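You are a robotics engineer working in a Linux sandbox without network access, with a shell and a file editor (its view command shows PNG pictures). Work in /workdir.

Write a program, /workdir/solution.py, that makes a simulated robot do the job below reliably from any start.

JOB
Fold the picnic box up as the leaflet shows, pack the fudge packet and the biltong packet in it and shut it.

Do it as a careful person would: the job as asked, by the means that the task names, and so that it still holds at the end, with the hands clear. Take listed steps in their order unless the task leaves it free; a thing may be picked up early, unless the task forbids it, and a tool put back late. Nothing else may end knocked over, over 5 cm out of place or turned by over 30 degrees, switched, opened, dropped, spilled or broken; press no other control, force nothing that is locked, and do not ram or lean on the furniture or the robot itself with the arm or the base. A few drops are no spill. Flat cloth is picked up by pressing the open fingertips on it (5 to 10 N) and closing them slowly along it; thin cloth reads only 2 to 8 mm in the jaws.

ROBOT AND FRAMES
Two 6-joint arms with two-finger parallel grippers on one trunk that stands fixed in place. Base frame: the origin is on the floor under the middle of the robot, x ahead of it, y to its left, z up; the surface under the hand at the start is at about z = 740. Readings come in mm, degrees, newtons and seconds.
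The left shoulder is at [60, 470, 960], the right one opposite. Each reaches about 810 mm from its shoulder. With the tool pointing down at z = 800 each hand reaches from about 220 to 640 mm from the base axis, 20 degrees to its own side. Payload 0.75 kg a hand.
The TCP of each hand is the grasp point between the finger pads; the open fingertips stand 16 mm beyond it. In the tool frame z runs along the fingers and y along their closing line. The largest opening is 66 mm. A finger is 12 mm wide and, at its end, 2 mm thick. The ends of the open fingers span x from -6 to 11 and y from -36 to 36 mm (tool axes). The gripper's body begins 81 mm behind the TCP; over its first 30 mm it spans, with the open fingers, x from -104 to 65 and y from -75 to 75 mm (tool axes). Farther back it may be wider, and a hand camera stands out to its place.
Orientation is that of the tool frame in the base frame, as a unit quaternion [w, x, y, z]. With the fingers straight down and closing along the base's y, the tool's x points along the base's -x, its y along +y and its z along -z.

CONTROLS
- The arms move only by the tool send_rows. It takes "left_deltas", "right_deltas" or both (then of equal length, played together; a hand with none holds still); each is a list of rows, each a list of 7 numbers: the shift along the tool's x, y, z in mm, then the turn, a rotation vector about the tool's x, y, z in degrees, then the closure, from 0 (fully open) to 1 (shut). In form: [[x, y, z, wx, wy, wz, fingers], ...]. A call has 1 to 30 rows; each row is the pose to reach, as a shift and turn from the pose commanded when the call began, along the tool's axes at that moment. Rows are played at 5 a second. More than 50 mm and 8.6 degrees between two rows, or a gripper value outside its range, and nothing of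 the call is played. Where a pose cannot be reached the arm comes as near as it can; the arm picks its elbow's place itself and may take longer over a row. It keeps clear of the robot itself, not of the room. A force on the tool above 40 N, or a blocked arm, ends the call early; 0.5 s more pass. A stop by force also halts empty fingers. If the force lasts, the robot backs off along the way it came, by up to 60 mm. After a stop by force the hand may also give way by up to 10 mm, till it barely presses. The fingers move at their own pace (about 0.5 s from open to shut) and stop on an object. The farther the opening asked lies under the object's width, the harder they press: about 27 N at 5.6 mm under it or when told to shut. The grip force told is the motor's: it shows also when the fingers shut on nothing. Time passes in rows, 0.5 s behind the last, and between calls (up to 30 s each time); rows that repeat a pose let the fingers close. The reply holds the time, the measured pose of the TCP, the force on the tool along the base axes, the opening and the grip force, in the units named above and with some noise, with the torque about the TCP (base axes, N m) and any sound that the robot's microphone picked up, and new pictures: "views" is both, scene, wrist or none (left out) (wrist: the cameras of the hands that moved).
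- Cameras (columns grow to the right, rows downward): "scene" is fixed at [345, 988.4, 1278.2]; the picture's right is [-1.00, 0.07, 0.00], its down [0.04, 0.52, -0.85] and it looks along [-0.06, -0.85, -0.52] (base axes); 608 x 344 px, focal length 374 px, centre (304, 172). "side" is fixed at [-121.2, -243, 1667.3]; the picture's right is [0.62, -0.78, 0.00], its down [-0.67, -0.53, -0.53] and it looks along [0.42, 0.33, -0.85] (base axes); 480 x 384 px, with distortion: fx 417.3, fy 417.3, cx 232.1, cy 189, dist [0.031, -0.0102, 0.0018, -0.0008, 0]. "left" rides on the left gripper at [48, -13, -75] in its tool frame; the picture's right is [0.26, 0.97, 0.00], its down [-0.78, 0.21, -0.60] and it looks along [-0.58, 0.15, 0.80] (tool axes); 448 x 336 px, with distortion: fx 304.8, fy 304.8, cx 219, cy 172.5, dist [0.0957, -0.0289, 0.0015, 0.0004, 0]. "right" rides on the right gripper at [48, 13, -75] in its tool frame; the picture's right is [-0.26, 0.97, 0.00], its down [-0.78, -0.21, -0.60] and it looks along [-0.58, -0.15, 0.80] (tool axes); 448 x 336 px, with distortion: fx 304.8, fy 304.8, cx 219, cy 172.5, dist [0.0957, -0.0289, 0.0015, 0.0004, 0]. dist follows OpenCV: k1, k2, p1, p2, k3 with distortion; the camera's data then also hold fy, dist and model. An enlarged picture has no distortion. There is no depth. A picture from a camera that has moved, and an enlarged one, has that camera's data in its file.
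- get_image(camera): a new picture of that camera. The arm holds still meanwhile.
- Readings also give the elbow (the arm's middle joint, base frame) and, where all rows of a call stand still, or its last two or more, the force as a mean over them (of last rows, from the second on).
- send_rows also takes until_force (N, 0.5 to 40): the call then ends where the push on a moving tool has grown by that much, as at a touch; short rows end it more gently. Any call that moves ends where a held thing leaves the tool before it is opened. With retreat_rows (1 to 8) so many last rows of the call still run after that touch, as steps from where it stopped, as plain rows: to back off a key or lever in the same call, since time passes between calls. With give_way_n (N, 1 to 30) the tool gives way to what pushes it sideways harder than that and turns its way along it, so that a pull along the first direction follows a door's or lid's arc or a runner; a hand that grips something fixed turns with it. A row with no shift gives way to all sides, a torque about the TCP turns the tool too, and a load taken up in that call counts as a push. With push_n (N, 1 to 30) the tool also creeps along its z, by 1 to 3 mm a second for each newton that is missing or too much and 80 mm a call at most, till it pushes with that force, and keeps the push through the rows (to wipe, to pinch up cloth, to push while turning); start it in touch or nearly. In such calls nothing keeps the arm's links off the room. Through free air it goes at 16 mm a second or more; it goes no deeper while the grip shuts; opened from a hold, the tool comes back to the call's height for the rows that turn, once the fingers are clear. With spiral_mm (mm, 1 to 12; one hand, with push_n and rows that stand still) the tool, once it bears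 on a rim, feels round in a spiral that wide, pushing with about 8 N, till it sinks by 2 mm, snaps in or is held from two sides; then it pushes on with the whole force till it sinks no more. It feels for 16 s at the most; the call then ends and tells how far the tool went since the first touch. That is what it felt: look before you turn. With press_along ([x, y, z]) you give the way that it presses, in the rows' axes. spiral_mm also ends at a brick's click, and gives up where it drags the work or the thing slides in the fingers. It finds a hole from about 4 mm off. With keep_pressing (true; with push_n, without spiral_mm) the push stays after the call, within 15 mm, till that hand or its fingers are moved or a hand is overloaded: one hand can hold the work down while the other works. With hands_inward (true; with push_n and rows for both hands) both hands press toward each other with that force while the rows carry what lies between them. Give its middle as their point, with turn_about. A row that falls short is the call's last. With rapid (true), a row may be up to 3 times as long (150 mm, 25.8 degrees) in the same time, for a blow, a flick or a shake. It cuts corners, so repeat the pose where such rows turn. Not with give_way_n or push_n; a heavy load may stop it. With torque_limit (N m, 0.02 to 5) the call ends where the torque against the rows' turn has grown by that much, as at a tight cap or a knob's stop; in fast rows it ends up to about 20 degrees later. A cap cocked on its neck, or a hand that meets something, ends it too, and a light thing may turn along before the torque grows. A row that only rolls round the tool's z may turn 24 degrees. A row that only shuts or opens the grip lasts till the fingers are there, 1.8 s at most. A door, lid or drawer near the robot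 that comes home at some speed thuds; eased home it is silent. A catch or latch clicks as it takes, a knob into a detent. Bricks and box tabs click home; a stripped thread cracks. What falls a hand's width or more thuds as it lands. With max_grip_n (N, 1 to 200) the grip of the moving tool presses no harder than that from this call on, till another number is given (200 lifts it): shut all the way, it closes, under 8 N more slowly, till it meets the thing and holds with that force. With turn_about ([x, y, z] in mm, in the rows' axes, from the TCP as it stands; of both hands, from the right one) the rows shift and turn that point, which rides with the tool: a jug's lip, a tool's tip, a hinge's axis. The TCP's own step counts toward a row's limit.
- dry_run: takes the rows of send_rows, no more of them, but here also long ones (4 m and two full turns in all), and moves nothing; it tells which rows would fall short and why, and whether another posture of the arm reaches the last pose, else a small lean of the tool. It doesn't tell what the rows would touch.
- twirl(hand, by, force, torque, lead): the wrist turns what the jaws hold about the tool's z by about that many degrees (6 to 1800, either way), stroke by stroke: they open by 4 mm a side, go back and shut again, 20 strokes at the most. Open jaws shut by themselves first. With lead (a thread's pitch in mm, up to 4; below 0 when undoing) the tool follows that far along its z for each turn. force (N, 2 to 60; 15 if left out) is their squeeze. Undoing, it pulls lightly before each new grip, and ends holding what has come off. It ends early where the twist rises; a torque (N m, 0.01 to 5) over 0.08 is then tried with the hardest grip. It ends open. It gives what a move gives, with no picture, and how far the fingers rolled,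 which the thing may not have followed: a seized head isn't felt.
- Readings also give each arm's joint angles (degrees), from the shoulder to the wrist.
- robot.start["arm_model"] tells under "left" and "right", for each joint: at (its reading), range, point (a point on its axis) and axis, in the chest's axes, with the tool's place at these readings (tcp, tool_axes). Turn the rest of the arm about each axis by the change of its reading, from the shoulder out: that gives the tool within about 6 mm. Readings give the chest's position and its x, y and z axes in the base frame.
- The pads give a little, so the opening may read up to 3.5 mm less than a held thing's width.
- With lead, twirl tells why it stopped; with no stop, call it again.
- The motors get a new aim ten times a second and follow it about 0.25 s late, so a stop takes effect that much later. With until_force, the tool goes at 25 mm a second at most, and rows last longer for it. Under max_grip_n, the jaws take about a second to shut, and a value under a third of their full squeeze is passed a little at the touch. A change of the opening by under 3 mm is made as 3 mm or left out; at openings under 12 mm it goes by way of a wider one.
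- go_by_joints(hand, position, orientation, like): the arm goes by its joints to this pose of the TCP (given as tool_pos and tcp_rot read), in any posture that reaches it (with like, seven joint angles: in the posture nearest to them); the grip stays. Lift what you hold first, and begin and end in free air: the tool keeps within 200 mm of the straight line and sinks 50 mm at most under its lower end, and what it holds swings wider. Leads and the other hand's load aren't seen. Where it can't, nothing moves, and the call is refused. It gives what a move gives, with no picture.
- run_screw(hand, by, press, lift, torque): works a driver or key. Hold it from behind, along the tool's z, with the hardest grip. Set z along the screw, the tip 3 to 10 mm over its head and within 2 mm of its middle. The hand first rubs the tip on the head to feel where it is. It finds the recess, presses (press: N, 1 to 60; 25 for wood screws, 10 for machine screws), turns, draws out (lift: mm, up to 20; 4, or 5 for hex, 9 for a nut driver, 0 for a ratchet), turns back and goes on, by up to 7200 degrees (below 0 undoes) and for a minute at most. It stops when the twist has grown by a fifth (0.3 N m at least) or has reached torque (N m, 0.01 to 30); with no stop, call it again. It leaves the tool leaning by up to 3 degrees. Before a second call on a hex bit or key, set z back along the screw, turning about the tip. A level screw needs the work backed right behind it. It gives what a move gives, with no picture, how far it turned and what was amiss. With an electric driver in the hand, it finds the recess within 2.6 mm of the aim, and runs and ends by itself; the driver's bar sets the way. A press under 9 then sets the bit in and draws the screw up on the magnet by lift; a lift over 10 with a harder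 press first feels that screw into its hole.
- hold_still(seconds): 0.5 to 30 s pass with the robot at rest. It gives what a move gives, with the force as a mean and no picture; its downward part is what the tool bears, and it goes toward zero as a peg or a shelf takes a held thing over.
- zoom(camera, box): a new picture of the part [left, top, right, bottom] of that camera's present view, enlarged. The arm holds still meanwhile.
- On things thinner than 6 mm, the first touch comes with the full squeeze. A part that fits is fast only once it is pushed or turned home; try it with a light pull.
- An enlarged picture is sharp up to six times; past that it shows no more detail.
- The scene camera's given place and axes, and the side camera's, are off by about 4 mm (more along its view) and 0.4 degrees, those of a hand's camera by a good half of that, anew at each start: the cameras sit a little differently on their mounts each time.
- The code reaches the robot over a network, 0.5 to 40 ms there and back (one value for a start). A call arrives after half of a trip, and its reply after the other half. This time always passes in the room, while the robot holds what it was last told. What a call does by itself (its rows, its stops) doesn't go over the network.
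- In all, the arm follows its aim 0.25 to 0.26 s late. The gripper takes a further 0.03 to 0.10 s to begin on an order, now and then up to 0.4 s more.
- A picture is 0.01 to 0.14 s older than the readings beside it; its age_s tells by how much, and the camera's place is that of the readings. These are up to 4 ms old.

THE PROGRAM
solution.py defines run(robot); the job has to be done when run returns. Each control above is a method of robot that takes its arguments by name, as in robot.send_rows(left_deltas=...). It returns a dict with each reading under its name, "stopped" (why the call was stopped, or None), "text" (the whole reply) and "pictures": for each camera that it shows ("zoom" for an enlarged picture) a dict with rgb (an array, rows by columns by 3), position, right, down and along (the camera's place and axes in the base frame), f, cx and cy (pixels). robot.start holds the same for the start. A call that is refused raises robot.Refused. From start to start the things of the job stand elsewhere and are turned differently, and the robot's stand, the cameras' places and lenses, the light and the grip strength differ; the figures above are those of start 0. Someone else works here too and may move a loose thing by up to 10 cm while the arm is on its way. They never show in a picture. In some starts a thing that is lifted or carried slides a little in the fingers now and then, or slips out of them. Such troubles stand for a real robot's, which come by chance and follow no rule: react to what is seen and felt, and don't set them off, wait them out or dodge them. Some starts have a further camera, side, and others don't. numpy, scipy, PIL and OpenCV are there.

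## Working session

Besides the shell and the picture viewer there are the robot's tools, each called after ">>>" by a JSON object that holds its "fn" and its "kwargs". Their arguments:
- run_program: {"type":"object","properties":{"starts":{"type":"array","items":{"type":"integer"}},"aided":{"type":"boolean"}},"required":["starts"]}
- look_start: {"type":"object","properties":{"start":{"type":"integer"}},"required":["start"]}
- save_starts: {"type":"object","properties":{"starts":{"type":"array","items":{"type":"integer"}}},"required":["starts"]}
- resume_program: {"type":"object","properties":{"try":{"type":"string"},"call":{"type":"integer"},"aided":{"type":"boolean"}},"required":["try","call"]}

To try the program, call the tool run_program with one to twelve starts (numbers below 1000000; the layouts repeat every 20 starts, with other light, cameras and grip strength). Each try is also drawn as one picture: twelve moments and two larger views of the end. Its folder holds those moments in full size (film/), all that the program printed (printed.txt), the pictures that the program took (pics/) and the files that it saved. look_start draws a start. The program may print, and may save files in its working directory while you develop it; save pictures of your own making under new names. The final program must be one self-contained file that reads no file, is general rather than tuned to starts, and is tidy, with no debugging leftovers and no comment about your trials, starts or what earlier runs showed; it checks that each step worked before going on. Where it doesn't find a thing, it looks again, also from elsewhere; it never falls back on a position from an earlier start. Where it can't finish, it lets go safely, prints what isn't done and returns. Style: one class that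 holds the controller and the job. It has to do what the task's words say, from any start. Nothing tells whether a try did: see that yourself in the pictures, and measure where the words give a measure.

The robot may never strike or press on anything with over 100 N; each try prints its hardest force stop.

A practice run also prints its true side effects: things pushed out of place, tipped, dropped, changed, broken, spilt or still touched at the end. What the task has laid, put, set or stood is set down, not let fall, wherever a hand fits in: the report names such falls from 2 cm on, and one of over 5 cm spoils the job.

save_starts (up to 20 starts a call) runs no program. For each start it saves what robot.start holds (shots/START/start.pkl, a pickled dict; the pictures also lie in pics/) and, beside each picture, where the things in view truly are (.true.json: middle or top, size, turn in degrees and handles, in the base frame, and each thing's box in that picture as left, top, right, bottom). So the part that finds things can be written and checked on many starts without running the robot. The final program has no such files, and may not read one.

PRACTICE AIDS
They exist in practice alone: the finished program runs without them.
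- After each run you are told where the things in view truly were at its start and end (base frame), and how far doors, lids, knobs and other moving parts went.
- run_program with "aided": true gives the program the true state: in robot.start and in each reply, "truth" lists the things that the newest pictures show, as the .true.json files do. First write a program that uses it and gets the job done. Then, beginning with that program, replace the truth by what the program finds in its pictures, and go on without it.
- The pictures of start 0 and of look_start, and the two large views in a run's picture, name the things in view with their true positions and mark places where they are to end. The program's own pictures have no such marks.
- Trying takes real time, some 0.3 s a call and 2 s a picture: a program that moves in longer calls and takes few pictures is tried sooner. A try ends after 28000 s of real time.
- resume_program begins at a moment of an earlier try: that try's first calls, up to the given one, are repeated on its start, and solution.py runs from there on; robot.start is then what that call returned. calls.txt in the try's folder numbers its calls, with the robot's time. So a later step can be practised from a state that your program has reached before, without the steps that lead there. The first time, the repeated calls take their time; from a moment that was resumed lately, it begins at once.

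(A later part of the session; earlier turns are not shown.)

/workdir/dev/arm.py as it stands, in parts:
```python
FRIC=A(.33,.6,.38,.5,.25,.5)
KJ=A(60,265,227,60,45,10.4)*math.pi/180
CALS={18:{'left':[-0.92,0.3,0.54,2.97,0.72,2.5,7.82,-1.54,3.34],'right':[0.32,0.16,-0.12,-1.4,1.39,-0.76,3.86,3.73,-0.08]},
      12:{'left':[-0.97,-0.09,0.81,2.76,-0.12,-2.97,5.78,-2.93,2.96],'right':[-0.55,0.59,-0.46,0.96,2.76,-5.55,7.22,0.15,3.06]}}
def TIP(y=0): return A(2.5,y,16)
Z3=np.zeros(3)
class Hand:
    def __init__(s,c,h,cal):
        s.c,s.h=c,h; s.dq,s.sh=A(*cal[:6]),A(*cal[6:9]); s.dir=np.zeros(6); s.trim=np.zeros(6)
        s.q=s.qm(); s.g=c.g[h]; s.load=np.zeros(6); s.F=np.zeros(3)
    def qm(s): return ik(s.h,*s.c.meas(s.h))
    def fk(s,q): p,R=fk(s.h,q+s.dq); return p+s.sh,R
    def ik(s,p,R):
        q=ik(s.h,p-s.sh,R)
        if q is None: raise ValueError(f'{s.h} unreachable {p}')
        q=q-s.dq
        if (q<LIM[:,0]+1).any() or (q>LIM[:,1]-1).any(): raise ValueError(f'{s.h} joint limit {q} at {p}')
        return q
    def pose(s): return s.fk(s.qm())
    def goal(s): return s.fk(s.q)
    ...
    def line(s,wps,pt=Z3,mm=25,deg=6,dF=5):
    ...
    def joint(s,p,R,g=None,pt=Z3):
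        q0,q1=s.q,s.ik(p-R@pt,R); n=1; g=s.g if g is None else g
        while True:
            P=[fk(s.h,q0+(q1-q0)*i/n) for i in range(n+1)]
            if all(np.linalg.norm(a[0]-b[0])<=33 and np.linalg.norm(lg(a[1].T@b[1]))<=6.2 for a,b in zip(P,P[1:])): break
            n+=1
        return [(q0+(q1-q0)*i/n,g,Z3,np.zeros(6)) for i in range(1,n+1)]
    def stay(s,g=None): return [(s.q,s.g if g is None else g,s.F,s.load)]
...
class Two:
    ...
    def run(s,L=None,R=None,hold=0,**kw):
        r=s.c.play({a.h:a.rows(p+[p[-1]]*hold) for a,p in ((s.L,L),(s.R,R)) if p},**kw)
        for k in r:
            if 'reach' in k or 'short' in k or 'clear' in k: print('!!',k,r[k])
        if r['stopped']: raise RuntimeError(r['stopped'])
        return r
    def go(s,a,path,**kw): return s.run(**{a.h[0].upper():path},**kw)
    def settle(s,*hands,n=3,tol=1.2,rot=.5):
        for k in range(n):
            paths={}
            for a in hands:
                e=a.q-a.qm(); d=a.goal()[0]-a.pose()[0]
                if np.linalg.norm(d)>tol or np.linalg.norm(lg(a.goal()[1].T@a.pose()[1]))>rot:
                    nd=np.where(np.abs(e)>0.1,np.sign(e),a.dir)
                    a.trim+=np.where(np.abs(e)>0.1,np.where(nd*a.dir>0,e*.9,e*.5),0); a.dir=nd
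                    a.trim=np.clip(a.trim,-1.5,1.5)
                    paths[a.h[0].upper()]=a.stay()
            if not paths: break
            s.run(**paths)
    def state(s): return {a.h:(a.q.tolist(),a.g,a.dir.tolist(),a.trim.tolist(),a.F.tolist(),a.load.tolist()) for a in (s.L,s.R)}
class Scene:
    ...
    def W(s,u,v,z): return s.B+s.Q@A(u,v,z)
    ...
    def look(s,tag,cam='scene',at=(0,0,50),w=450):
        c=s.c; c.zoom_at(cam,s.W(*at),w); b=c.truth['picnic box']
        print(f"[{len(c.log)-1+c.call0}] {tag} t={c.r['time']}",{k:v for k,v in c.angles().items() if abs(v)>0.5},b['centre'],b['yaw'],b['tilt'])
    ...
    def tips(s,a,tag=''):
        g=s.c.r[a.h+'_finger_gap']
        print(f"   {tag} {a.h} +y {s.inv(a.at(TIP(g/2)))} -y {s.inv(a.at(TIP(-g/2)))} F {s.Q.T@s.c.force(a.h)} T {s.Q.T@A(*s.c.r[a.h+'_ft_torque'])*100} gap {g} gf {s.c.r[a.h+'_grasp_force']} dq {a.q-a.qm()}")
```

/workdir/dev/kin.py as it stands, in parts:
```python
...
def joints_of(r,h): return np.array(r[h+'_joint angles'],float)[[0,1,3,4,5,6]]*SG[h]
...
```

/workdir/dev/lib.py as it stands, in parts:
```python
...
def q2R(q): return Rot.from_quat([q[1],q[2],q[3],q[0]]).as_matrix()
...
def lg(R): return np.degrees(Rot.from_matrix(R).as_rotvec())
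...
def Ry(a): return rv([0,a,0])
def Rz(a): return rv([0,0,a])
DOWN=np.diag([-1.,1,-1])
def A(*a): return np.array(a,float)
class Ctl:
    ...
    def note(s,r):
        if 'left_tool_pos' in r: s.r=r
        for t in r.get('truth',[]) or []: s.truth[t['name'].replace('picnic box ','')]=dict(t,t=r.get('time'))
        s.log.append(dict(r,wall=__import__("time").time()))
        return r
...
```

```bash
cd /workdir; dev/show 3 0.7
```

```text
 3.0 [ 2.90  2.42  2.57  2.22  2.89  3.08] [ 2.78  2.77  2.15  2.07  3.31  2.98] [ 0.10  0.58  0.43  0.78  0.11 -0.08] [ 0.22  0.23  0.85  0.93 -0.31  0.02]
 2.4 [ 2.69  2.36  2.73  2.14  2.22  2.91] [ 2.67  2.80  2.15  1.99  2.92  2.90] [-0.29  0.04 -0.33  0.26  0.18 -0.51] [-0.27 -0.40  0.25  0.41 -0.52 -0.50]
 1.8 [ 2.19  2.38  2.08  1.32  2.08  2.54] [ 2.02  2.68  1.77  1.32  2.43  2.19] [-0.39 -0.58 -0.28  0.48 -0.28 -0.74] [-0.22 -0.88  0.03  0.48 -0.63 -0.39]
 1.2 [ 1.43  2.01  1.35  0.98  1.57  1.57] [ 1.59  2.54  1.13  0.62  1.58  1.97] [-0.23 -0.81 -0.15  0.22 -0.37 -0.37] [-0.39 -1.34  0.07  0.58 -0.38 -0.77]
 0.6 [ 1.01  1.26  0.98  0.15  0.76  1.11] [ 0.82  2.00  0.50  0.22  1.11  0.97] [-0.41 -0.66 -0.38  0.45 -0.16 -0.51] [-0.22 -1.40  0.10  0.38 -0.51 -0.37]
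 0.0 [ 0.46  0.73  0.45 -0.48  0.21  0.98] [ 0.27  1.25  0.05 -0.35  0.52  0.66] [-0.46 -0.73 -0.45  0.48 -0.21 -0.98] [-0.27 -1.25 -0.05  0.35 -0.52 -0.66]
-0.6 [-0.25  0.09 -0.31 -0.94 -0.14 -0.08] [-0.15  0.86 -0.91 -1.17  0.31  0.07] [-0.35 -0.69 -0.29  0.34 -0.46 -0.52] [-0.45 -1.46  0.31  0.57 -0.91 -0.67]
-1.2 [-0.87 -0.43 -0.75 -1.35 -0.93 -0.98] [-0.79  0.01 -0.93 -1.79 -0.84 -0.36] [-0.33 -0.77 -0.45  0.15 -0.27 -0.22] [-0.41 -1.21 -0.27  0.59 -0.36 -0.84]
-2.0 [-1.67 -1.40 -1.28 -2.27 -1.87 -1.23] [-1.67 -0.86 -1.54 -2.50 -1.86 -1.52] [-0.33 -0.60 -0.72  0.27 -0.13 -0.77] [-0.33 -1.14 -0.46  0.50 -0.14 -0.48]
-1.7 [-1.62 -1.38 -1.47 -2.13 -1.82 -1.26] [-1.69 -0.83 -1.71 -2.44 -1.36 -1.58] [-0.08 -0.32 -0.23  0.43  0.12 -0.44] [-0.01 -0.87  0.01  0.74 -0.34 -0.12]
-1.4 [-1.63 -1.37 -1.48 -1.72 -1.82 -1.24] [-1.60 -0.86 -1.64 -2.12 -1.02 -1.53] [ 0.23 -0.03  0.08  0.32  0.42 -0.16] [ 0.20 -0.54  0.24  0.72 -0.38  0.13]
-1.1 [-1.40 -1.33 -1.41 -1.46 -1.22 -1.00] [-1.39 -0.84 -1.31 -1.88 -1.10 -1.36] [ 0.30  0.23  0.31  0.36  0.12 -0.10] [ 0.29 -0.26  0.21  0.78  0.00  0.26]
-0.8 [-0.89 -1.32 -0.95 -1.36 -0.98 -0.62] [-1.08 -0.86 -1.25 -1.55 -0.39 -0.68] [ 0.09  0.52  0.15  0.56  0.18 -0.18] [ 0.28  0.06  0.45  0.75 -0.41 -0.12]
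-0.5 [-0.66 -1.17 -0.58 -0.95 -0.58 -0.60] [-0.80 -0.66 -1.19 -1.30 -0.38 -0.60] [ 0.16  0.67  0.08  0.45  0.08  0.10] [ 0.30  0.16  0.69  0.80 -0.12  0.10]
-0.2 [-0.39 -0.94 -0.27 -0.69 -0.53 -0.30] [-0.66 -0.37 -0.73 -0.83 -0.19 -0.40] [ 0.19  0.74  0.07  0.49  0.33  0.10] [ 0.46  0.17  0.53  0.63 -0.01  0.20]
 0.1 [ 0.08 -0.59 -0.01 -0.42 -0.32  0.21] [-0.21  0.02 -0.52 -0.54  0.61 -0.02] [ 0.02  0.69  0.11  0.52  0.42 -0.11] [ 0.31  0.08  0.62  0.64 -0.51  0.12]
 0.4 [ 0.13 -0.14 -0.06 -0.11  0.30  0.33] [-0.06  0.11 -0.20 -0.15  0.67 -0.03] [ 0.27  0.54  0.46  0.51  0.10  0.07] [ 0.46  0.29  0.60  0.55 -0.27  0.43]
 0.7 [ 0.42  0.12  0.37  0.19  0.53  0.47] [ 0.50  0.30  0.43 -0.24  0.53  1.09] [ 0.28  0.58  0.33  0.51  0.17  0.23] [ 0.20  0.40  0.27  0.94  0.17 -0.39]
 1.0 [ 0.78  0.49  0.54  0.37  0.81  1.06] [ 0.52  0.58  0.76  0.39  0.78  1.10] [ 0.22  0.51  0.46  0.63  0.19 -0.06] [ 0.48  0.42  0.24  0.61  0.22 -0.10]
-2.0 [-1.96 -1.39 -1.19 -2.10 -2.12 -1.60] [-1.62 -0.57 -2.21 -2.51 -1.47 -1.22] [-0.04 -0.61 -0.81  0.10  0.12 -0.40] [-0.38 -1.43  0.21  0.51 -0.53 -0.78]
 2.0 [ 1.66  1.14  2.16  1.40  1.38  1.89] [ 1.58  1.82  1.46  1.19  1.96  1.71] [ 0.34  0.86 -0.16  0.60  0.62  0.11] [ 0.42  0.18  0.54  0.81  0.04  0.29]
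 0.0 [ 0.45  0.75  0.67 -0.49  0.08  0.90] [ 0.14  1.63 -0.61 -0.34  0.80  0.42] [-0.45 -0.75 -0.67  0.49 -0.08 -0.90] [-0.14 -1.63  0.61  0.34 -0.80 -0.42]
wait [ 0.41  0.68  0.42 -0.50  0.06  0.86] [ 0.14  1.60 -0.80 -0.45  0.81  0.31]
 3.0 [ 2.54  2.44  2.73  1.86  2.83  3.39] [ 2.69  2.63  2.39  2.06  2.56  3.00] [ 0.46  0.56  0.27  1.14  0.17 -0.39] [ 0.31  0.37  0.61  0.94  0.44 -0.00]
 2.4 [ 2.57  2.57  2.72  1.76  2.82  2.94] [ 2.63  2.65  2.44  2.11  2.46  2.74] [-0.17 -0.17 -0.32  0.64 -0.42 -0.54] [-0.23 -0.25 -0.04  0.29 -0.06 -0.34]
 1.8 [ 1.88  2.44  2.35  1.33  2.00  2.32] [ 1.94  2.63  1.79  0.79  1.89  2.66] [-0.08 -0.64 -0.55  0.47 -0.20 -0.52] [-0.14 -0.83  0.01  1.01 -0.09 -0.86]
 1.2 [ 1.46  1.80  1.91  0.55  1.39  2.03] [ 1.30  2.22  1.34  0.67  1.55  1.61] [-0.26 -0.60 -0.71  0.65 -0.19 -0.83] [-0.10 -1.02 -0.14  0.53 -0.35 -0.41]
 0.6 [ 0.90  1.33  1.03 -0.11  1.06  1.59] [ 0.89  1.35  0.90 -0.66  0.69  1.74] [-0.30 -0.73 -0.43  0.71 -0.46 -0.99] [-0.29 -0.75 -0.30  1.26 -0.09 -1.14]
 0.0 [ 0.08  0.61  0.46 -0.45  0.27  0.30] [ 0.24  0.77  0.54 -0.45 -0.12  0.53] [-0.08 -0.61 -0.46  0.45 -0.27 -0.30] [-0.24 -0.77 -0.54  0.45  0.12 -0.53]
-0.6 [-0.35  0.13  0.05 -1.41 -0.28  0.19] [-0.30  0.35 -0.40 -1.68 -0.33  0.37] [-0.25 -0.73 -0.65  0.81 -0.32 -0.79] [-0.30 -0.95 -0.20  1.08 -0.27 -0.97]
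-1.2 [-0.75 -0.33 -0.73 -2.03 -0.59 -0.21] [-0.74 -0.34 -0.94 -2.38 -1.08 -0.18] [-0.45 -0.87 -0.47  0.83 -0.61 -0.99] [-0.46 -0.86 -0.26  1.18 -0.12 -1.02]
-2.0 [-1.70 -1.31 -1.52 -2.42 -1.56 -1.78] [-1.75 -0.96 -2.04 -2.80 -1.49 -1.11] [-0.30 -0.69 -0.48  0.42 -0.44 -0.22] [-0.25 -1.04  0.04  0.80 -0.51 -0.89]
-1.7 [-1.67 -1.31 -1.57 -2.34 -1.41 -1.52] [-1.72 -1.02 -1.93 -2.13 -1.85 -1.63] [-0.03 -0.39 -0.13  0.64 -0.29 -0.18] [ 0.02 -0.68  0.23  0.43  0.15 -0.07]
-1.4 [-1.56 -1.26 -1.63 -2.20 -0.99 -0.94] [-1.76 -1.02 -1.91 -2.35 -1.20 -1.17] [ 0.16 -0.14  0.23  0.80 -0.41 -0.46] [ 0.36 -0.38  0.51  0.95 -0.20 -0.23]
-1.1 [-1.38 -1.29 -1.36 -1.98 -0.94 -0.76] [-1.49 -0.97 -1.56 -1.66 -1.18 -0.92] [ 0.28  0.19  0.26  0.88 -0.16 -0.34] [ 0.39 -0.13  0.46  0.56  0.08 -0.18]
-0.8 [-1.19 -1.27 -0.98 -1.58 -0.71 -0.13] [-1.18 -0.98 -1.33 -1.50 -0.65 -0.88] [ 0.39  0.47  0.18  0.78 -0.09 -0.67] [ 0.38  0.18  0.53  0.70 -0.15  0.08]
-0.5 [-0.78 -1.13 -0.63 -1.49 -0.42  0.13] [-0.81 -0.96 -0.97 -1.54 -0.65 -0.19] [ 0.28  0.63  0.13  0.99 -0.08 -0.63] [ 0.31  0.46  0.47  1.04  0.15 -0.31]
-0.2 [-0.60 -0.78 -0.36 -1.00 -0.13  0.14] [-0.51 -0.74 -0.69 -1.48 -0.31  0.30] [ 0.40  0.58  0.16  0.80 -0.07 -0.34] [ 0.31  0.54  0.49  1.28  0.11 -0.50]
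 0.1 [-0.26 -0.53 -0.08 -0.68  0.16  0.52] [-0.03 -0.32 -0.40 -1.18 -0.13  0.80] [ 0.36  0.63  0.18  0.78 -0.06 -0.42] [ 0.13  0.42  0.50  1.28  0.23 -0.70]
 0.4 [ 0.01 -0.34  0.14 -0.30  0.36  0.41] [ 0.21 -0.13  0.05 -0.78 -0.09  0.83] [ 0.39  0.74  0.26  0.70  0.04 -0.01] [ 0.19  0.53  0.35  1.18  0.49 -0.43]
 0.7 [ 0.41 -0.02  0.55 -0.28  1.00  0.93] [ 0.50  0.25  0.33 -0.59  0.43  1.46] [ 0.29  0.72  0.15  0.98 -0.30 -0.23] [ 0.20  0.45  0.37  1.29  0.27 -0.76]
 1.0 [ 0.54  0.36  0.75  0.12  1.06  1.02] [ 0.73  0.60  0.39 -0.34  0.68  1.59] [ 0.46  0.64  0.25  0.88 -0.06 -0.02] [ 0.27  0.40  0.61  1.34  0.32 -0.59]
-2.0 [-1.74 -1.73 -1.24 -2.32 -1.55 -1.71] [-1.80 -1.18 -1.49 -2.40 -1.96 -1.57] [-0.26 -0.27 -0.76  0.32 -0.45 -0.29] [-0.20 -0.82 -0.51  0.40 -0.04 -0.43]
 2.0 [ 1.63  0.95  1.99  1.52  2.02  2.19] [ 1.77  1.64  1.50  1.34  1.84  1.95] [ 0.37  1.05  0.01  0.48 -0.02 -0.19] [ 0.23  0.36  0.50  0.66  0.16  0.05]
 0.0 [ 0.35  0.29  0.76 -0.35  0.44  0.79] [ 0.19  0.82 -0.09 -1.00  0.63  1.26] [-0.35 -0.29 -0.76  0.35 -0.44 -0.79] [-0.19 -0.82  0.09  1.00 -0.63 -1.26]
wait [ 0.32  0.26  0.62 -0.42  0.44  0.76] [ 0.16  0.72 -0.28 -1.15  0.57  1.17]
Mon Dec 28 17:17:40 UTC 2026
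```

```bash
cd /workdir; cat > dev/t.py <<'E'
for f in ('lib','kin'): exec(open(f'dev/{f}.py').read())
np.set_printoptions(precision=2,floatmode='fixed',sign=' ')
L=pickle.load(open('runs/015_start12/log.pkl','rb'))
for h in H:
  D=[]
  for r in L[1:]:
    if h+'_tool_pos' not in r: continue
    p=A(*r[h+'_tool_pos']); R=q2R(r[h+'_tcp_rot'])
    q=ik(h,p,R); j=joints_of(r,h); pj,Rj=fk(h,j)
    D.append(np.r_[q-j,p-pj,lg(R@Rj.T)])
    if 'cmd' in r and h=='left' and len(D)<24: print(ik(h,*r['cmd'][h])-j, p-pj, lg(R@Rj.T), r[h+'_elbow']-fk(h,j,True)[3], r['chest position'])
  D=np.array(D); print(h,D.mean(0),D.std(0))
E
python3 dev/t.py
```

```text
[ 0.14 -1.03  0.57  0.14 -0.11  0.21] [-0.04  0.19  0.98] [-0.08 -0.06  0.01] [-0.37  0.27  0.04] [0.1, 0.1, 960.1]
[ 0.11  0.47  0.39  0.74  0.24  0.01] [ 0.02 -0.06  0.98] [-0.05  0.01 -0.05] [-0.42  0.38  0.29] [0.1, 0.1, 960.1]
[-0.29 -0.13 -0.21  0.24  0.14 -0.59] [-0.29  0.09  0.69] [-0.06 -0.07  0.09] [-0.07  0.16  0.29] [0.1, 0.1, 960.1]
[-0.39 -0.63 -0.21  0.44 -0.26 -0.69] [-0.41  0.15  0.08] [-0.00  0.06 -0.03] [-0.11 -0.10 -0.01] [0.1, 0.1, 960.1]
[-0.19 -0.93 -0.01  0.24 -0.46 -0.49] [-0.06  0.48  0.27] [-0.02 -0.07  0.16] [-0.40 -0.02  0.19] [0.1, 0.1, 960.1]
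[-0.39 -0.83 -0.31  0.34 -0.26 -0.49] [ 0.09 -0.31  0.94] [-0.20 -0.10  0.06] [-0.12  0.18  0.03] [0.1, 0.1, 960.1]
[-0.39 -0.83 -0.31  0.34 -0.26 -0.79] [-0.37  0.39  0.11] [-0.10  0.07 -0.04] [-0.23 -0.44  0.09] [0.1, 0.1, 960.1]
[-0.29 -0.83 -0.21  0.24 -0.46 -0.49] [-0.13  0.25  0.69] [-0.10  0.01  0.08] [-0.67  0.59  0.58] [0.1, 0.1, 960.1]
[-0.29 -0.83 -0.31  0.14 -0.26 -0.19] [-0.46  0.67 -0.20] [ 0.05  0.07  0.01] [-0.60  0.23 -0.21] [0.1, 0.1, 960.1]
[-0.39 -0.73 -0.51  0.24 -0.26 -0.79] [-0.82 -0.00  0.01] [-0.05 -0.02 -0.01] [-0.22 -0.10  0.52] [0.1, 0.1, 960.1]
[-0.09 -0.43 -0.11  0.44  0.04 -0.49] [-0.26  0.17  0.24] [-0.03 -0.05  0.04] [-0.22 -0.10  0.52] [0.1, 0.1, 960.1]
[ 0.21 -0.13  0.19  0.34  0.34 -0.19] [-0.27  0.07  0.22] [-0.03 -0.06  0.01] [-0.22 -0.10  0.52] [0.1, 0.1, 960.1]
[ 0.31  0.17  0.39  0.24  0.14  0.01] [-0.50  0.08  0.13] [-0.05  0.09 -0.04] [-0.58  0.49  0.52] [0.1, 0.1, 960.1]
[ 0.11  0.47  0.19  0.54  0.24 -0.19] [-0.27  0.29  0.19] [ 0.02  0.05  0.03] [-0.36  0.36  0.42] [0.1, 0.1, 960.1]
[ 0.11  0.57  0.29  0.44 -0.06  0.01] [-0.76  0.14 -0.18] [-0.02 -0.01  0.05] [-0.69  0.33  0.16] [0.1, 0.1, 960.1]
[ 0.21  0.67  0.09  0.34  0.34  0.21] [-0.22 -0.26  0.47] [-0.13  0.04 -0.02] [ 0.16  0.40  0.41] [0.1, 0.1, 960.1]
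[ 0.01  0.57  0.29  0.44  0.34 -0.09] [-0.67  0.15  0.13] [-0.07  0.02  0.02] [-0.13 -0.30  0.71] [0.1, 0.1, 960.1]
[ 0.31  0.47  0.49  0.34  0.14  0.21] [-0.30 -0.07  0.38] [-0.11  0.09 -0.01] [-0.54 -0.15 -0.17] [0.1, 0.1, 960.1]
[ 0.31  0.47  0.39  0.54  0.24  0.31] [-0.17  0.49  0.54] [ 0.03 -0.00 -0.07] [-0.03 -0.04  0.48] [0.1, 0.1, 960.1]
[ 0.21  0.37  0.59  0.64  0.14 -0.09] [-0.30  0.21  0.44] [-0.03 -0.06  0.01] [-0.35  0.20  0.71] [0.1, 0.1, 960.1]
[ 0.01 -0.73 -0.71  0.04  0.04 -0.49] [-0.01  0.22  0.43] [-0.10 -0.02  0.17] [-0.31  0.62  0.42] [0.1, 0.1, 960.1]
[ 0.31  0.77 -0.01  0.64  0.54  0.11] [-0.48  0.25  0.00] [ 0.02 -0.03 -0.05] [ 0.03  0.02  0.35] [0.1, 0.1, 960.1]
[-0.39 -0.93 -0.51  0.34 -0.16 -0.79] [-0.31  0.28  0.59] [-0.15  0.00  0.04] [-0.38 -0.06  0.68] [0.1, 0.1, 960.1]
left [ 0.01 -0.12  0.11 -0.03 -0.04 -0.01 -0.29  0.24  0.34 -0.02 -0.01  0.05] [ 0.03  0.04  0.06  0.09  0.06  0.11  0.23  0.23  0.31  0.07  0.06  0.06]
right [-0.01 -0.14  0.12 -0.01 -0.04  0.06 -0.17 -0.36  0.51  0.02 -0.02 -0.06] [ 0.04  0.04  0.06  0.09  0.06  0.10  0.27  0.27  0.26  0.05  0.06  0.05]
```

```bash
cd /workdir; python3 - <<'E'
s=open('dev/arm.py').read()
s=s.replace("FRIC=A(.33,.6,.38,.5,.25,.5)","FRIC=A(.3,.68,.3,.1,.2,.3)")
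s=s.replace("s.trim=np.zeros(6)\n","s.trim=A(0,-.2,.1,0,-.1,0)\n")
a=s.index("    def settle"); b=s.index("    def state")
s=s[:a]+'''    def settle(s,*hands,n=3,tol=1.2,rot=.5):
        for k in range(n):
            paths={}
            for a in hands:
                e=a.q-a.qm(); d=a.goal()[0]-a.pose()[0]
                if np.linalg.norm(d)>tol or np.linalg.norm(lg(a.goal()[1].T@a.pose()[1]))>rot:
                    step=np.where(np.abs(e)>0.08,e*.8,0)
                    a.dir=np.where(step!=0,np.sign(step),a.dir); a.trim=np.clip(a.trim+step,-2,2)
                    paths[a.h[0].upper()]=a.stay()
            if not paths: break
            s.run(**paths)
'''+s[b:]
open('dev/arm.py','w').write(s)
E
cat > dev/e10.py <<'E'
def main(c,robot):
    T=Two(c,CALS[12]); L,R=T.L,T.R; S=Scene(c,T); W=S.W; Q=S.Q
    RO=lambda f:Q@Ry(-f)@Rz(-90)@DOWN
    pt=TIP(-33)
    T.run(L.joint(W(77,20,40),RO(-2.4),0,pt))
    T.run(L.line([(W(77,20,9),)],pt,8)); T.settle(L); S.tips(L,'hover')
    T.run(L.line([(W(77,20,2.8),)],pt,3)); S.tips(L,'touch')
    T.run(L.line([(None,None,None,(0,0,-18))],pt)); S.tips(L,'press'); S.look('press',at=(112,20,20),w=250)
    for gap in (63,59.5):
        pt=TIP(-max(gap,62)/2)
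        T.run(L.line([(W(77,20,2.8),None,1-gap/66)],pt)); S.tips(L,gap)
    S.look('closed',at=(112,20,20),w=250)
    for f in (2,6,10,20,30,45):
        T.run(L.line([(W(77,20,2.8),RO(f))],pt,deg=2)); S.tips(L,f); S.look(f,at=(112,20,20),w=250)
    T.run(L.line([(W(77,20,5),None,0,Z3)],pt)); S.tips(L,'open'); S.look('open',at=(112,20,20),w=250)
E
dev/mk dev/arm.py dev/e10.py
```

```text
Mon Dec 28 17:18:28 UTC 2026
```

>>> {"fn": "run_program", "kwargs": {"starts": [12], "aided": true}}

```text
start 12: the program ran to its end; ended at 21 s after 25 calls; force stops 0; side effects: picnic is still touched; picture: runs/016_start12/film.png
truly, at the start (base frame, mm): picnic box middle [375.0, 124.0, 741.0], turned 8.0 degrees; fudge packet middle [304.0, -193.0, 751.0], turned -94.0 degrees; picnic box inside top [375.0, 126.0, 743.0], turned 8.0 degrees; biltong packet middle [424.0, -258.0, 751.0], turned 177.0 degrees; picnic box left side middle [263.0, 109.0, 741.0], turned to 0.0 degrees (shut 90.0, open 0.0); picnic box front wall middle [391.0, 7.0, 741.0], turned to -0.0 degrees (shut 90.0, open 0.0); picnic box left front ear middle [279.0, -7.0, 741.0], turned to -0.0 degrees (shut 90.0, open 0.0); picnic box wall top middle [395.0, -22.0, 741.0], turned to -0.0 degrees (shut 90.0, open 0.0); picnic box inner wall middle [399.0, -52.0, 741.0], turned to -0.0 degrees (shut 90.0, open 0.0); picnic box right side middle [487.0, 140.0, 741.0], turned to 0.0 degrees (shut 90.0, open 0.0); picnic box back wall middle [359.0, 242.0, 741.0], turned to -0.0 degrees (shut 90.0, open 0.0); picnic box right front ear middle [503.0, 23.0, 741.0], turned to -0.0 degrees (shut 90.0, open 0.0); picnic box left back ear middle [247.0, 225.0, 741.0], turned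 to 0.0 degrees (shut 90.0, open 0.0); picnic box right back ear middle [471.0, 256.0, 741.0], turned to 0.0 degrees (shut 90.0, open 0.0); picnic box lid middle [344.0, 354.0, 741.0], turned to 0.0 degrees (shut 90.0, open 0.0); soap mould leaflet middle [676.0, -126.0, 873.0], turned 90.0 degrees
truly, at the end (base frame, mm): picnic box middle [375.0, 125.0, 743.0], turned 8.0 degrees; fudge packet middle [304.0, -193.0, 751.0], turned -94.0 degrees; picnic box inside top [375.0, 127.0, 744.0], turned 8.0 degrees; biltong packet middle [424.0, -258.0, 751.0], turned 177.0 degrees; picnic box right side middle [488.0, 140.0, 743.0], turned to 0.6 degrees (shut 90.0, open 0.0); picnic box right back ear middle [472.0, 256.0, 744.0], turned to 0.0 degrees (shut 90.0, open 0.0); picnic box back wall middle [360.0, 242.0, 743.0], turned to -0.6 degrees (shut 90.0, open 0.0); picnic box right front ear middle [503.0, 23.0, 743.0], turned to 0.0 degrees (shut 90.0, open 0.0); picnic box front wall middle [391.0, 8.0, 742.0], turned to -0.0 degrees (shut 90.0, open 0.0); picnic box wall top middle [395.0, -22.0, 742.0], turned to 0.0 degrees (shut 90.0, open 0.0); picnic box left side middle [263.0, 110.0, 743.0], turned to -0.0 degrees (shut 90.0, open 0.0); picnic box inner wall middle [399.0, -51.0, 742.0], turned to -0.0 degrees (shut 90.0, open 0.0); picnic box right lid wing middle [447.0, 371.0, 742.0], turned to 0.0 degrees (shut 90.0, open 0.0); picnic box left back ear middle [248.0, 227.0, 743.0], turned to 0.1 degrees (shut 90.0, open 0.0); picnic box lid middle [345.0, 354.0, 742.0], turned to 0.0 degrees (shut 90.0, open 0.0); picnic box left front ear middle [279.0, -6.0, 742.0], turned to 0.0 degrees (shut 90.0, open 0.0)
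truly, parts that move: picnic box left side turns from 90 (shut) to 0 (open) degrees: 0 at the start, 0 to 0 on the way, -0 at the end; picnic box front wall turns from 90 (shut) to 0 (open) degrees: -0 at the start, -0 to -0 on the way, -0 at the end; picnic box left front ear turns from 90 (shut) to 0 (open) degrees: -0 at the start, -0 to -0 on the way, 0 at the end; picnic box wall top turns from 90 (shut) to 0 (open) degrees: -0 at the start, -0 to -0 on the way, 0 at the end; picnic box inner wall turns from 90 (shut) to 0 (open) degrees: -0 at the start, -0 to -0 on the way, -0 at the end; picnic box right side turns from 90 (shut) to 0 (open) degrees: 0 at the start, 0 to 14.5 on the way, 0.6 at the end; picnic box back wall turns from 90 (shut) to 0 (open) degrees: -0 at the start, -0.6 to -0 on the way, -0.6 at the end; picnic box right front ear turns from 90 (shut) to 0 (open) degrees: -0 at the start, -0 to -0 on the way, 0 at the end
```

```bash
cd /workdir; dev/show 3 0.7
```

```text
   hover left +y [142.4  20.2   5.4] -y [76.5 20.3  8.2] F [ 2.8 -3.6 -2.8] T [-6.2 -1.2  7. ] gap 66.0 gf 0.1 dq [ 0.  -0.  -0.1 -0.1  0.1  0. ]
   touch left +y [143.5  20.3   1.1] -y [77.6 20.4  3.8] F [-1.2 -0.   0.3] T [7.1 0.  1. ] gap 66.0 gf 0.0 dq [-0.1  0.1  0.  -0.1 -0.1 -0.2]
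   press left +y [143.7  20.2   0.7] -y [77.8 20.3  3.4] F [-3.4  3.1 21.9] T [ 1.3 67.5 -1. ] gap 66.0 gf 0.2 dq [-0.1  0.   0.1 -0.1 -0.1 -0.2]
[8] press t=9.3 {} [375.0, 124.0, 741.0] 8.0 0
   63 left +y [141.   20.2   1. ] -y [77.6 20.4  3.6] F [ 0.8 -1.6 15.2] T [ 4.3 60.  -6. ] gap 63.4 gf 0.9 dq [-0.1 -0.   0.3 -0.1 -0.3 -0.2]
   59.5 left +y [140.1  20.1   1.4] -y [78.1 20.3  3.6] F [ 1.9 -0.9 14.2] T [  8.   57.4 -12. ] gap 62.0 gf 7.0 dq [-0.1  0.3 -0.3 -0.1  0.4 -0.2]
[11] closed t=10.8 {} [376.0, 124.0, 741.0] 8.0 0
   2 left +y [139.6  20.    5.6] -y [77.9 20.2  3.4] F [ 3.9 -3.7 12.5] T [  0.2  52.5 -13. ] gap 61.8 gf 6.3 dq [-0.1  0.1  0.   0.   0.  -0.3]
[13] 2 t=11.9 {'right side': 5.4} [376.0, 124.0, 741.0] 8.0 0
   6 left +y [139.2  20.   10.2] -y [78.  20.2  3.8] F [ 4.9 -2.7 11.4] T [  2.6  55.2 -10. ] gap 61.6 gf 5.8 dq [-0.1  0.1  0.   0.1 -0.  -0.4]
[15] 6 t=12.9 {'right side': 10.0} [376.0, 124.0, 741.0] 8.0 0
   10 left +y [138.4  20.3  14.2] -y [77.9 20.5  3.8] F [ 4.1 -2.8 10.3] T [ 4.3 60.  -3. ] gap 61.4 gf 5.0 dq [-0.2  0.   0.2  0.3 -0.3 -0.5]
[17] 10 t=14.0 {'right side': 14.5} [376.0, 124.0, 741.0] 8.0 0
   20 left +y [132.7  20.7  23.9] -y [77.7 20.6  4.1] F [ 3.5 -4.  10.7] T [ 3.3 30.8  8. ] gap 58.5 gf 0.2 dq [ 0.   0.2 -0.1  0.2 -0.2 -0.1]
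[19] 20 t=15.8 {'right side': 0.6} [376.0, 124.0, 741.0] 8.0 0
   30 left +y [128.3  20.4  33. ] -y [77.6 20.4  4.3] F [ 2.1 -3.2 10.4] T [13.6 25.4  9. ] gap 58.3 gf 0.0 dq [-0.1  0.1  0.   0.9 -0.2 -0.8]
[21] 30 t=17.5 {'right side': 0.6} [376.0, 124.0, 741.0] 8.0 0
   45 left +y [117.9  20.3  44.1] -y [77.  20.4  4. ] F [-3.7  4.5 22.6] T [61. 39. 15.] gap 57.2 gf 0.0 dq [-0.1  0.2 -0.2  0.6  0.5 -0.7]
[23] 45 t=19.7 {'right side': 0.6} [376.0, 124.0, 741.0] 8.0 0
   open left +y [123.6  19.9  52.9] -y [77.1 20.7  6.1] F [ 0.6  0.5 -2.6] T [ 3.7 -2.5 -6. ] gap 66.0 gf 0.1 dq [-0.2  0.3 -0.  -0.   0.  -0.9]
[25] open t=21.1 {'right side': 0.6, 'back wall': -0.6} [375.0, 125.0, 743.0] 8.0 0
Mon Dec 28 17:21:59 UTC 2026
```

View /workdir/dev/m.png

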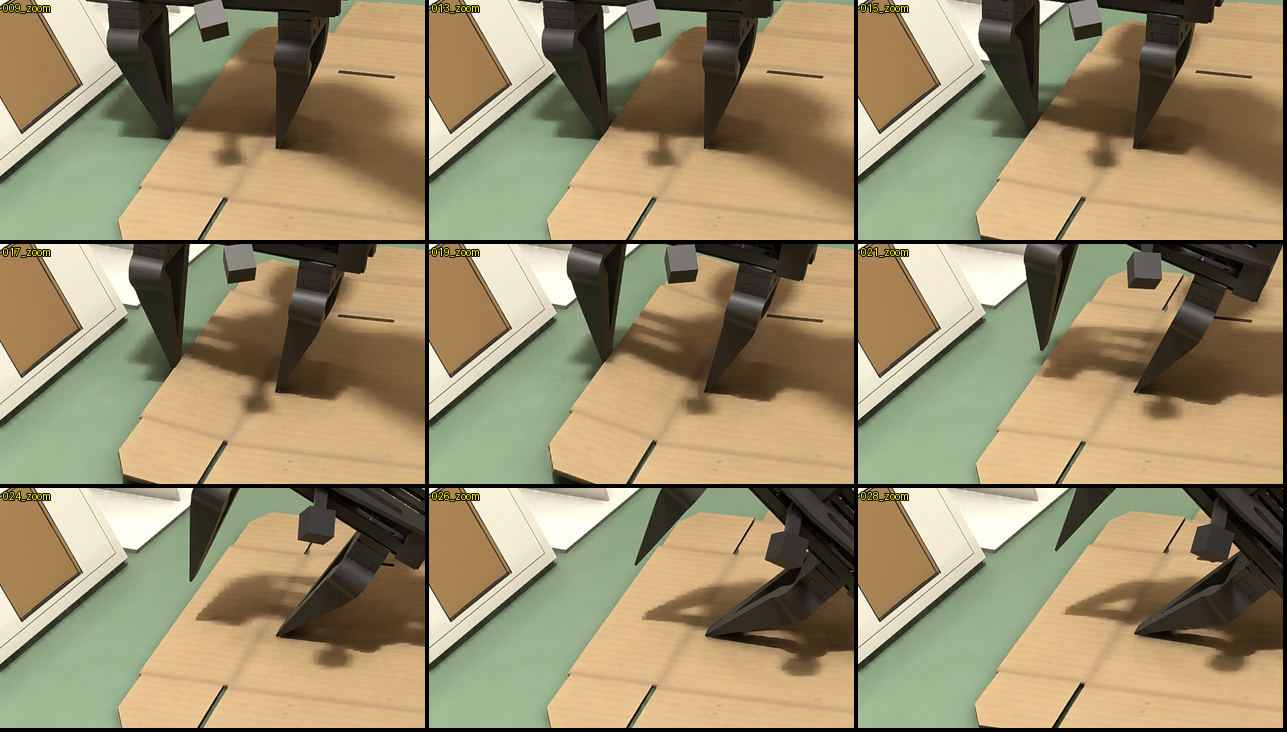

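```bash
cd /workdir; cat > dev/e12.py <<'E'
def main(c,robot):
    T=Two(c,CALS[12]); L,R=T.L,T.R; S=Scene(c,T); W=S.W; Q=S.Q
    RO=lambda f:Q@Ry(-f)@Rz(-90)@DOWN
    pt=TIP(-31); P=L.goal()[0]+L.goal()[1]@TIP(-33)
    T.run(L.line([(P,None,1)],pt),hold=3,max_grip_n=14); S.tips(L,'closed')
    for f in (10,20,30,40,50):
        pt=TIP(-c.r['left_finger_gap']/2-.5)
        T.run(L.line([(P,RO(f))],pt,deg=2.5)); S.tips(L,f); S.look(f,at=(112,20,20),w=250)
    T.run(L.line([(P,None,0)],pt)); S.tips(L,'open'); S.look('open',at=(112,20,20),w=250)
    T.run(L.line([(P+A(0,0,60),None,0,Z3)],pt)); S.look('off',at=(112,20,20),w=250)
    c.note(robot.hold_still(seconds=10)); S.look('waited',at=(112,20,20),w=250)
E
dev/rs 016_start12 7 dev/arm.py dev/e12.py
```

```text
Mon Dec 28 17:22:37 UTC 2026
```

>>> {"fn": "resume_program", "kwargs": {"try": "016_start12", "call": 7, "aided": true}}

```text
start 12: the program ran to its end; ended at 20 s after 12 calls; force stops 1, the hardest at 50 N; side effects: picnic is still touched; picture: runs/017_start12/film.png
truly, at the start (base frame, mm): picnic box middle [375.0, 124.0, 741.0], turned 8.0 degrees; fudge packet middle [304.0, -193.0, 751.0], turned -94.0 degrees; picnic box inside top [375.0, 126.0, 743.0], turned 8.0 degrees; biltong packet middle [424.0, -258.0, 751.0], turned 177.0 degrees; picnic box left side middle [263.0, 109.0, 741.0], turned to 0.0 degrees (shut 90.0, open 0.0); picnic box front wall middle [391.0, 7.0, 741.0], turned to -0.0 degrees (shut 90.0, open 0.0); picnic box left front ear middle [279.0, -7.0, 741.0], turned to -0.0 degrees (shut 90.0, open 0.0); picnic box wall top middle [395.0, -22.0, 741.0], turned to -0.0 degrees (shut 90.0, open 0.0); picnic box inner wall middle [399.0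, -52.0, 741.0], turned to -0.0 degrees (shut 90.0, open 0.0); picnic box right side middle [487.0, 140.0, 741.0], turned to 0.0 degrees (shut 90.0, open 0.0); picnic box back wall middle [359.0, 242.0, 741.0], turned to -0.0 degrees (shut 90.0, open 0.0); picnic box right front ear middle [503.0, 23.0, 741.0], turned to -0.0 degrees (shut 90.0, open 0.0); picnic box left back ear middle [247.0, 225.0, 741.0], turned to 0.0 degrees (shut 90.0, open 0.0); picnic box right back ear middle [471.0, 256.0, 741.0], turned to 0.0 degrees (shut 90.0, open 0.0); picnic box lid middle [344.0, 354.0, 741.0], turned to 0.0 degrees (shut 90.0, open 0.0); soap mould leaflet middle [676.0, -126.0, 873.0], turned 90.0 degrees
truly, at the end (base frame, mm): picnic box middle [377.0, 126.0, 741.0], turned 9.0 degrees; fudge packet middle [304.0, -193.0, 751.0], turned -94.0 degrees; picnic box inside top [377.0, 128.0, 743.0], turned 9.0 degrees; biltong packet middle [424.0, -258.0, 751.0], turned 177.0 degrees; picnic box right side middle [489.0, 143.0, 742.0], turned to 0.0 degrees (shut 90.0, open 0.0); picnic box right back ear middle [471.0, 259.0, 742.0], turned to 0.0 degrees (shut 90.0, open 0.0); picnic box back wall middle [359.0, 243.0, 742.0], turned to 0.3 degrees (shut 90.0, open 0.0); picnic box right front ear middle [507.0, 27.0, 742.0], turned to 0.8 degrees (shut 90.0, open 0.0); picnic box front wall middle [395.0, 9.0, 742.0], turned to 0.8 degrees (shut 90.0, open 0.0); picnic box wall top middle [400.0, -20.0, 742.0], turned to 0.0 degrees (shut 90.0, open 0.0); picnic box left side middle [265.0, 109.0, 742.0], turned to 0.0 degrees (shut 90.0, open 0.0); picnic box right lid wing middle [442.0, 374.0, 742.0], turned to 0.0 degrees (shut 90.0, open 0.0); picnic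 box inner wall middle [404.0, -49.0, 743.0], turned to 0.0 degrees (shut 90.0, open 0.0); picnic box left back ear middle [247.0, 225.0, 742.0], turned to 0.0 degrees (shut 90.0, open 0.0); picnic box lid middle [341.0, 355.0, 742.0], turned to -0.3 degrees (shut 90.0, open 0.0); picnic box left front ear middle [283.0, -7.0, 742.0], turned to 0.8 degrees (shut 90.0, open 0.0)
truly, parts that move: picnic box left side turns from 90 (shut) to 0 (open) degrees: 0 at the start, 0 to 0 on the way, 0 at the end; picnic box front wall turns from 90 (shut) to 0 (open) degrees: -0 at the start, -0 to 0.8 on the way, 0.8 at the end; picnic box left front ear turns from 90 (shut) to 0 (open) degrees: -0 at the start, -0 to 0.8 on the way, 0.8 at the end; picnic box wall top turns from 90 (shut) to 0 (open) degrees: -0 at the start, -0 to -0 on the way, 0 at the end; picnic box inner wall turns from 90 (shut) to 0 (open) degrees: -0 at the start, -0 to -0 on the way, 0 at the end; picnic box right side turns from 90 (shut) to 0 (open) degrees: 0 at the start, 0 to 0.4 on the way, 0 at the end; picnic box back wall turns from 90 (shut) to 0 (open) degrees: -0 at the start, -0 to 0.3 on the way, 0.3 at the end; picnic box right front ear turns from 90 (shut) to 0 (open) degrees: -0 at the start, -0 to 0.8 on the way, 0.8 at the end
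```

```bash
cd /workdir; dev/show 3 0.7
```

```text
   closed left +y [139.9  20.2   1. ] -y [78.  20.5  3.4] F [ 1.3 -1.3 13.7] T [ 6.3 59.7 -9. ] gap 62.0 gf 12.2 dq [-0.1  0.2 -0.2 -0.   0.3 -0.3]
   10 left +y [118.8  20.1   9.5] -y [85.  20.4  3.7] F [-1.2 -0.6 13. ] T [12.8 33.6 -2. ] gap 34.3 gf 0.1 dq [ 0.5  0.2 -0.7  0.  -0.1  0. ]
[10] 10 t=12.8 {} [378.0, 124.0, 741.0] 8.0 0
   20 left +y [91.2 21.6  4.2] -y [90.8 21.6  4.1] F [ 3.3 -3.7  7.6] T [ 3.8 -1.5  2. ] gap 0.4 gf 0.1 dq [ 0.  -0.5 -0.   0.5 -0.1 -0.1]
[12] 20 t=14.1 {} [383.0, 125.0, 741.0] 9.0 0
   30 left +y [83.1 24.1  4.1] -y [83.1 24.1  4.1] F [ 4.6 -2.  10. ] T [  8.7 -10.3   9. ] gap 0.0 gf 0.1 dq [-1.1  0.2 -0.1  0.7  0.5 -0.8]
[14] 30 t=15.5 {} [376.0, 127.0, 741.0] 9.0 0
   40 left +y [82.6 24.   3.4] -y [82.6 24.   3.4] F [ 0.5  2.  19.8] T [ 16.6 -18.5  15. ] gap 0.0 gf 0.1 dq [-0.9  0.1  0.1  0.4  0.2 -0.2]
[16] 40 t=17.0 {} [376.0, 127.0, 741.0] 9.0 0
   50 left +y [82.3 24.2  3.5] -y [82.3 24.2  3.5] F [-1.3  5.7 23.5] T [ 11.9 -15.8  18. ] gap 0.0 gf 0.0 dq [-1.2  0.6 -0.4  0.   1.3  0.3]
[18] 50 t=18.6 {} [376.0, 127.0, 741.0] 9.0 0
STOPPED stopped in row 1 (left hand): the force on the tool passed its limit at 50 N (the readings are from after the stop); the commanded pose is now the measured one
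Traceback (most recent call last):
  File "solution.py", line 323, in run
    try: main(c,robot)
         ~~~~^^^^^^^^^
  File "solution.py", line 316, in main
    T.run(L.line([(P,None,0)],pt)); S.tips(L,'open'); S.look('open',at=(112,20,20),w=250)
    ~~~~~^^^^^^^^^^^^^^^^^^^^^^^^^
  File "solution.py", line 274, in run
    if r['stopped']: raise RuntimeError(r['stopped'])
                     ^^^^^^^^^^^^^^^^^^^^^^^^^^^^^^^^
RuntimeError: stopped in row 1 (left hand): the force on the tool passed its limit at 50 N (the readings are from after the stop); the commanded pose is now the measured one
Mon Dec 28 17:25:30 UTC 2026
```

```bash
cd /workdir; cat > dev/e12.py <<'E'
def main(c,robot):
    T=Two(c,CALS[12]); L,R=T.L,T.R; S=Scene(c,T); W=S.W; Q=S.Q
    RO=lambda f:Q@Ry(-f)@Rz(-90)@DOWN
    pt=TIP(-31.5); P=L.goal()[0]+L.goal()[1]@TIP(-33)
    T.run(L.line([(P,None,1-62.5/66,(0,0,-27))],pt)); S.tips(L,'closed')
    T.run(L.line([(P,None,1-59/66)],pt)); S.tips(L,'closed')
    for f,gap in ((4,59),(10,56),(16,56),(22,56),(30,53),(40,53),(50,50)):
        pt=TIP(-c.r['left_finger_gap']/2-.5)
        T.run(L.line([(P,RO(f),1-gap/66)],pt,deg=2.5)); S.tips(L,f); S.look(f,at=(112,20,20),w=250)
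    T.run(L.line([(P,None,1-62/66,(0,0,-10))],TIP(-31))); S.tips(L,'open'); S.look('open',at=(112,20,20),w=250)
    T.run(L.line([(P+A(0,0,60),None,None,Z3)],TIP(-31))); S.look('off',at=(112,20,20),w=250)
    c.note(robot.hold_still(seconds=10)); S.look('waited',at=(112,20,20),w=250)
E
dev/rs 016_start12 7 dev/arm.py dev/e12.py
```

```text
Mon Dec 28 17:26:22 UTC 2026
```

>>> {"fn": "resume_program", "kwargs": {"try": "016_start12", "call": 7, "aided": true}}

```text
start 12: the program ran to its end; ended at 35 s after 22 calls; force stops 0; side effects: none; picture: runs/018_start12/film.png
truly, at the start (base frame, mm): picnic box middle [375.0, 124.0, 741.0], turned 8.0 degrees; fudge packet middle [304.0, -193.0, 751.0], turned -94.0 degrees; picnic box inside top [375.0, 126.0, 743.0], turned 8.0 degrees; biltong packet middle [424.0, -258.0, 751.0], turned 177.0 degrees; picnic box left side middle [263.0, 109.0, 741.0], turned to 0.0 degrees (shut 90.0, open 0.0); picnic box front wall middle [391.0, 7.0, 741.0], turned to -0.0 degrees (shut 90.0, open 0.0); picnic box left front ear middle [279.0, -7.0, 741.0], turned to -0.0 degrees (shut 90.0, open 0.0); picnic box wall top middle [395.0, -22.0, 741.0], turned to -0.0 degrees (shut 90.0, open 0.0); picnic box inner wall middle [399.0, -52.0, 741.0], turned to -0.0 degrees (shut 90.0, open 0.0); picnic box right side middle [487.0, 140.0, 741.0], turned to 0.0 degrees (shut 90.0, open 0.0); picnic box back wall middle [359.0, 242.0, 741.0], turned to -0.0 degrees (shut 90.0, open 0.0); picnic box right front ear middle [503.0, 23.0, 741.0], turned to -0.0 degrees (shut 90.0, open 0.0); picnic box left back ear middle [247.0, 225.0, 741.0], turned to 0.0 degrees (shut 90.0, open 0.0); picnic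 box right back ear middle [471.0, 256.0, 741.0], turned to 0.0 degrees (shut 90.0, open 0.0); picnic box lid middle [344.0, 354.0, 741.0], turned to 0.0 degrees (shut 90.0, open 0.0); soap mould leaflet middle [676.0, -126.0, 873.0], turned 90.0 degrees
truly, at the end (base frame, mm): picnic box middle [379.0, 124.0, 742.0], turned 7.0 degrees; fudge packet middle [304.0, -193.0, 751.0], turned -94.0 degrees; picnic box inside top [379.0, 126.0, 743.0], turned 7.0 degrees; biltong packet middle [424.0, -258.0, 751.0], turned 177.0 degrees; picnic box right side middle [491.0, 139.0, 742.0], turned to 1.9 degrees (shut 90.0, open 0.0); picnic box right back ear middle [476.0, 255.0, 743.0], turned to 0.5 degrees (shut 90.0, open 0.0); picnic box back wall middle [364.0, 241.0, 742.0], turned to -0.1 degrees (shut 90.0, open 0.0); picnic box right front ear middle [506.0, 22.0, 743.0], turned to 0.9 degrees (shut 90.0, open 0.0); picnic box front wall middle [394.0, 7.0, 742.0], turned to 0.5 degrees (shut 90.0, open 0.0); picnic box wall top middle [398.0, -23.0, 742.0], turned to 0.1 degrees (shut 90.0, open 0.0); picnic box left side middle [267.0, 110.0, 742.0], turned to 0.3 degrees (shut 90.0, open 0.0); picnic box right lid wing middle [451.0, 370.0, 742.0], turned to 0.0 degrees (shut 90.0, open 0.0); picnic box inner wall middle [402.0, -52.0, 742.0], turned to 0.1 degrees (shut 90.0, open 0.0); picnic box left back ear middle [252.0, 226.0, 742.0], turned to 0.9 degrees (shut 90.0, open 0.0); picnic box lid middle [349.0, 353.0, 741.0], turned to 0.0 degrees (shut 90.0, open 0.0); picnic box leaflet middle [674.0, 311.0, 873.0], turned -90.0 degrees
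truly, parts that move: picnic box left side turns from 90 (shut) to 0 (open) degrees: 0 at the start, 0 to 0.3 on the way, 0.3 at the end; picnic box front wall turns from 90 (shut) to 0 (open) degrees: -0 at the start, -0 to 0.8 on the way, 0.5 at the end; picnic box left front ear turns from 90 (shut) to 0 (open) degrees: -0 at the start, -0 to 0.1 on the way, 0.1 at the end; picnic box wall top turns from 90 (shut) to 0 (open) degrees: -0 at the start, -0 to 0.1 on the way, 0.1 at the end; picnic box inner wall turns from 90 (shut) to 0 (open) degrees: -0 at the start, -0 to 0.1 on the way, 0.1 at the end; picnic box right side turns from 90 (shut) to 0 (open) degrees: 0 at the start, 0 to 14.8 on the way, 1.9 at the end; picnic box back wall turns from 90 (shut) to 0 (open) degrees: -0 at the start, -0.1 to 0.3 on the way, -0.1 at the end; picnic box right front ear turns from 90 (shut) to 0 (open) degrees: -0 at the start, -0 to 0.9 on the way, 0.9 at the end
```

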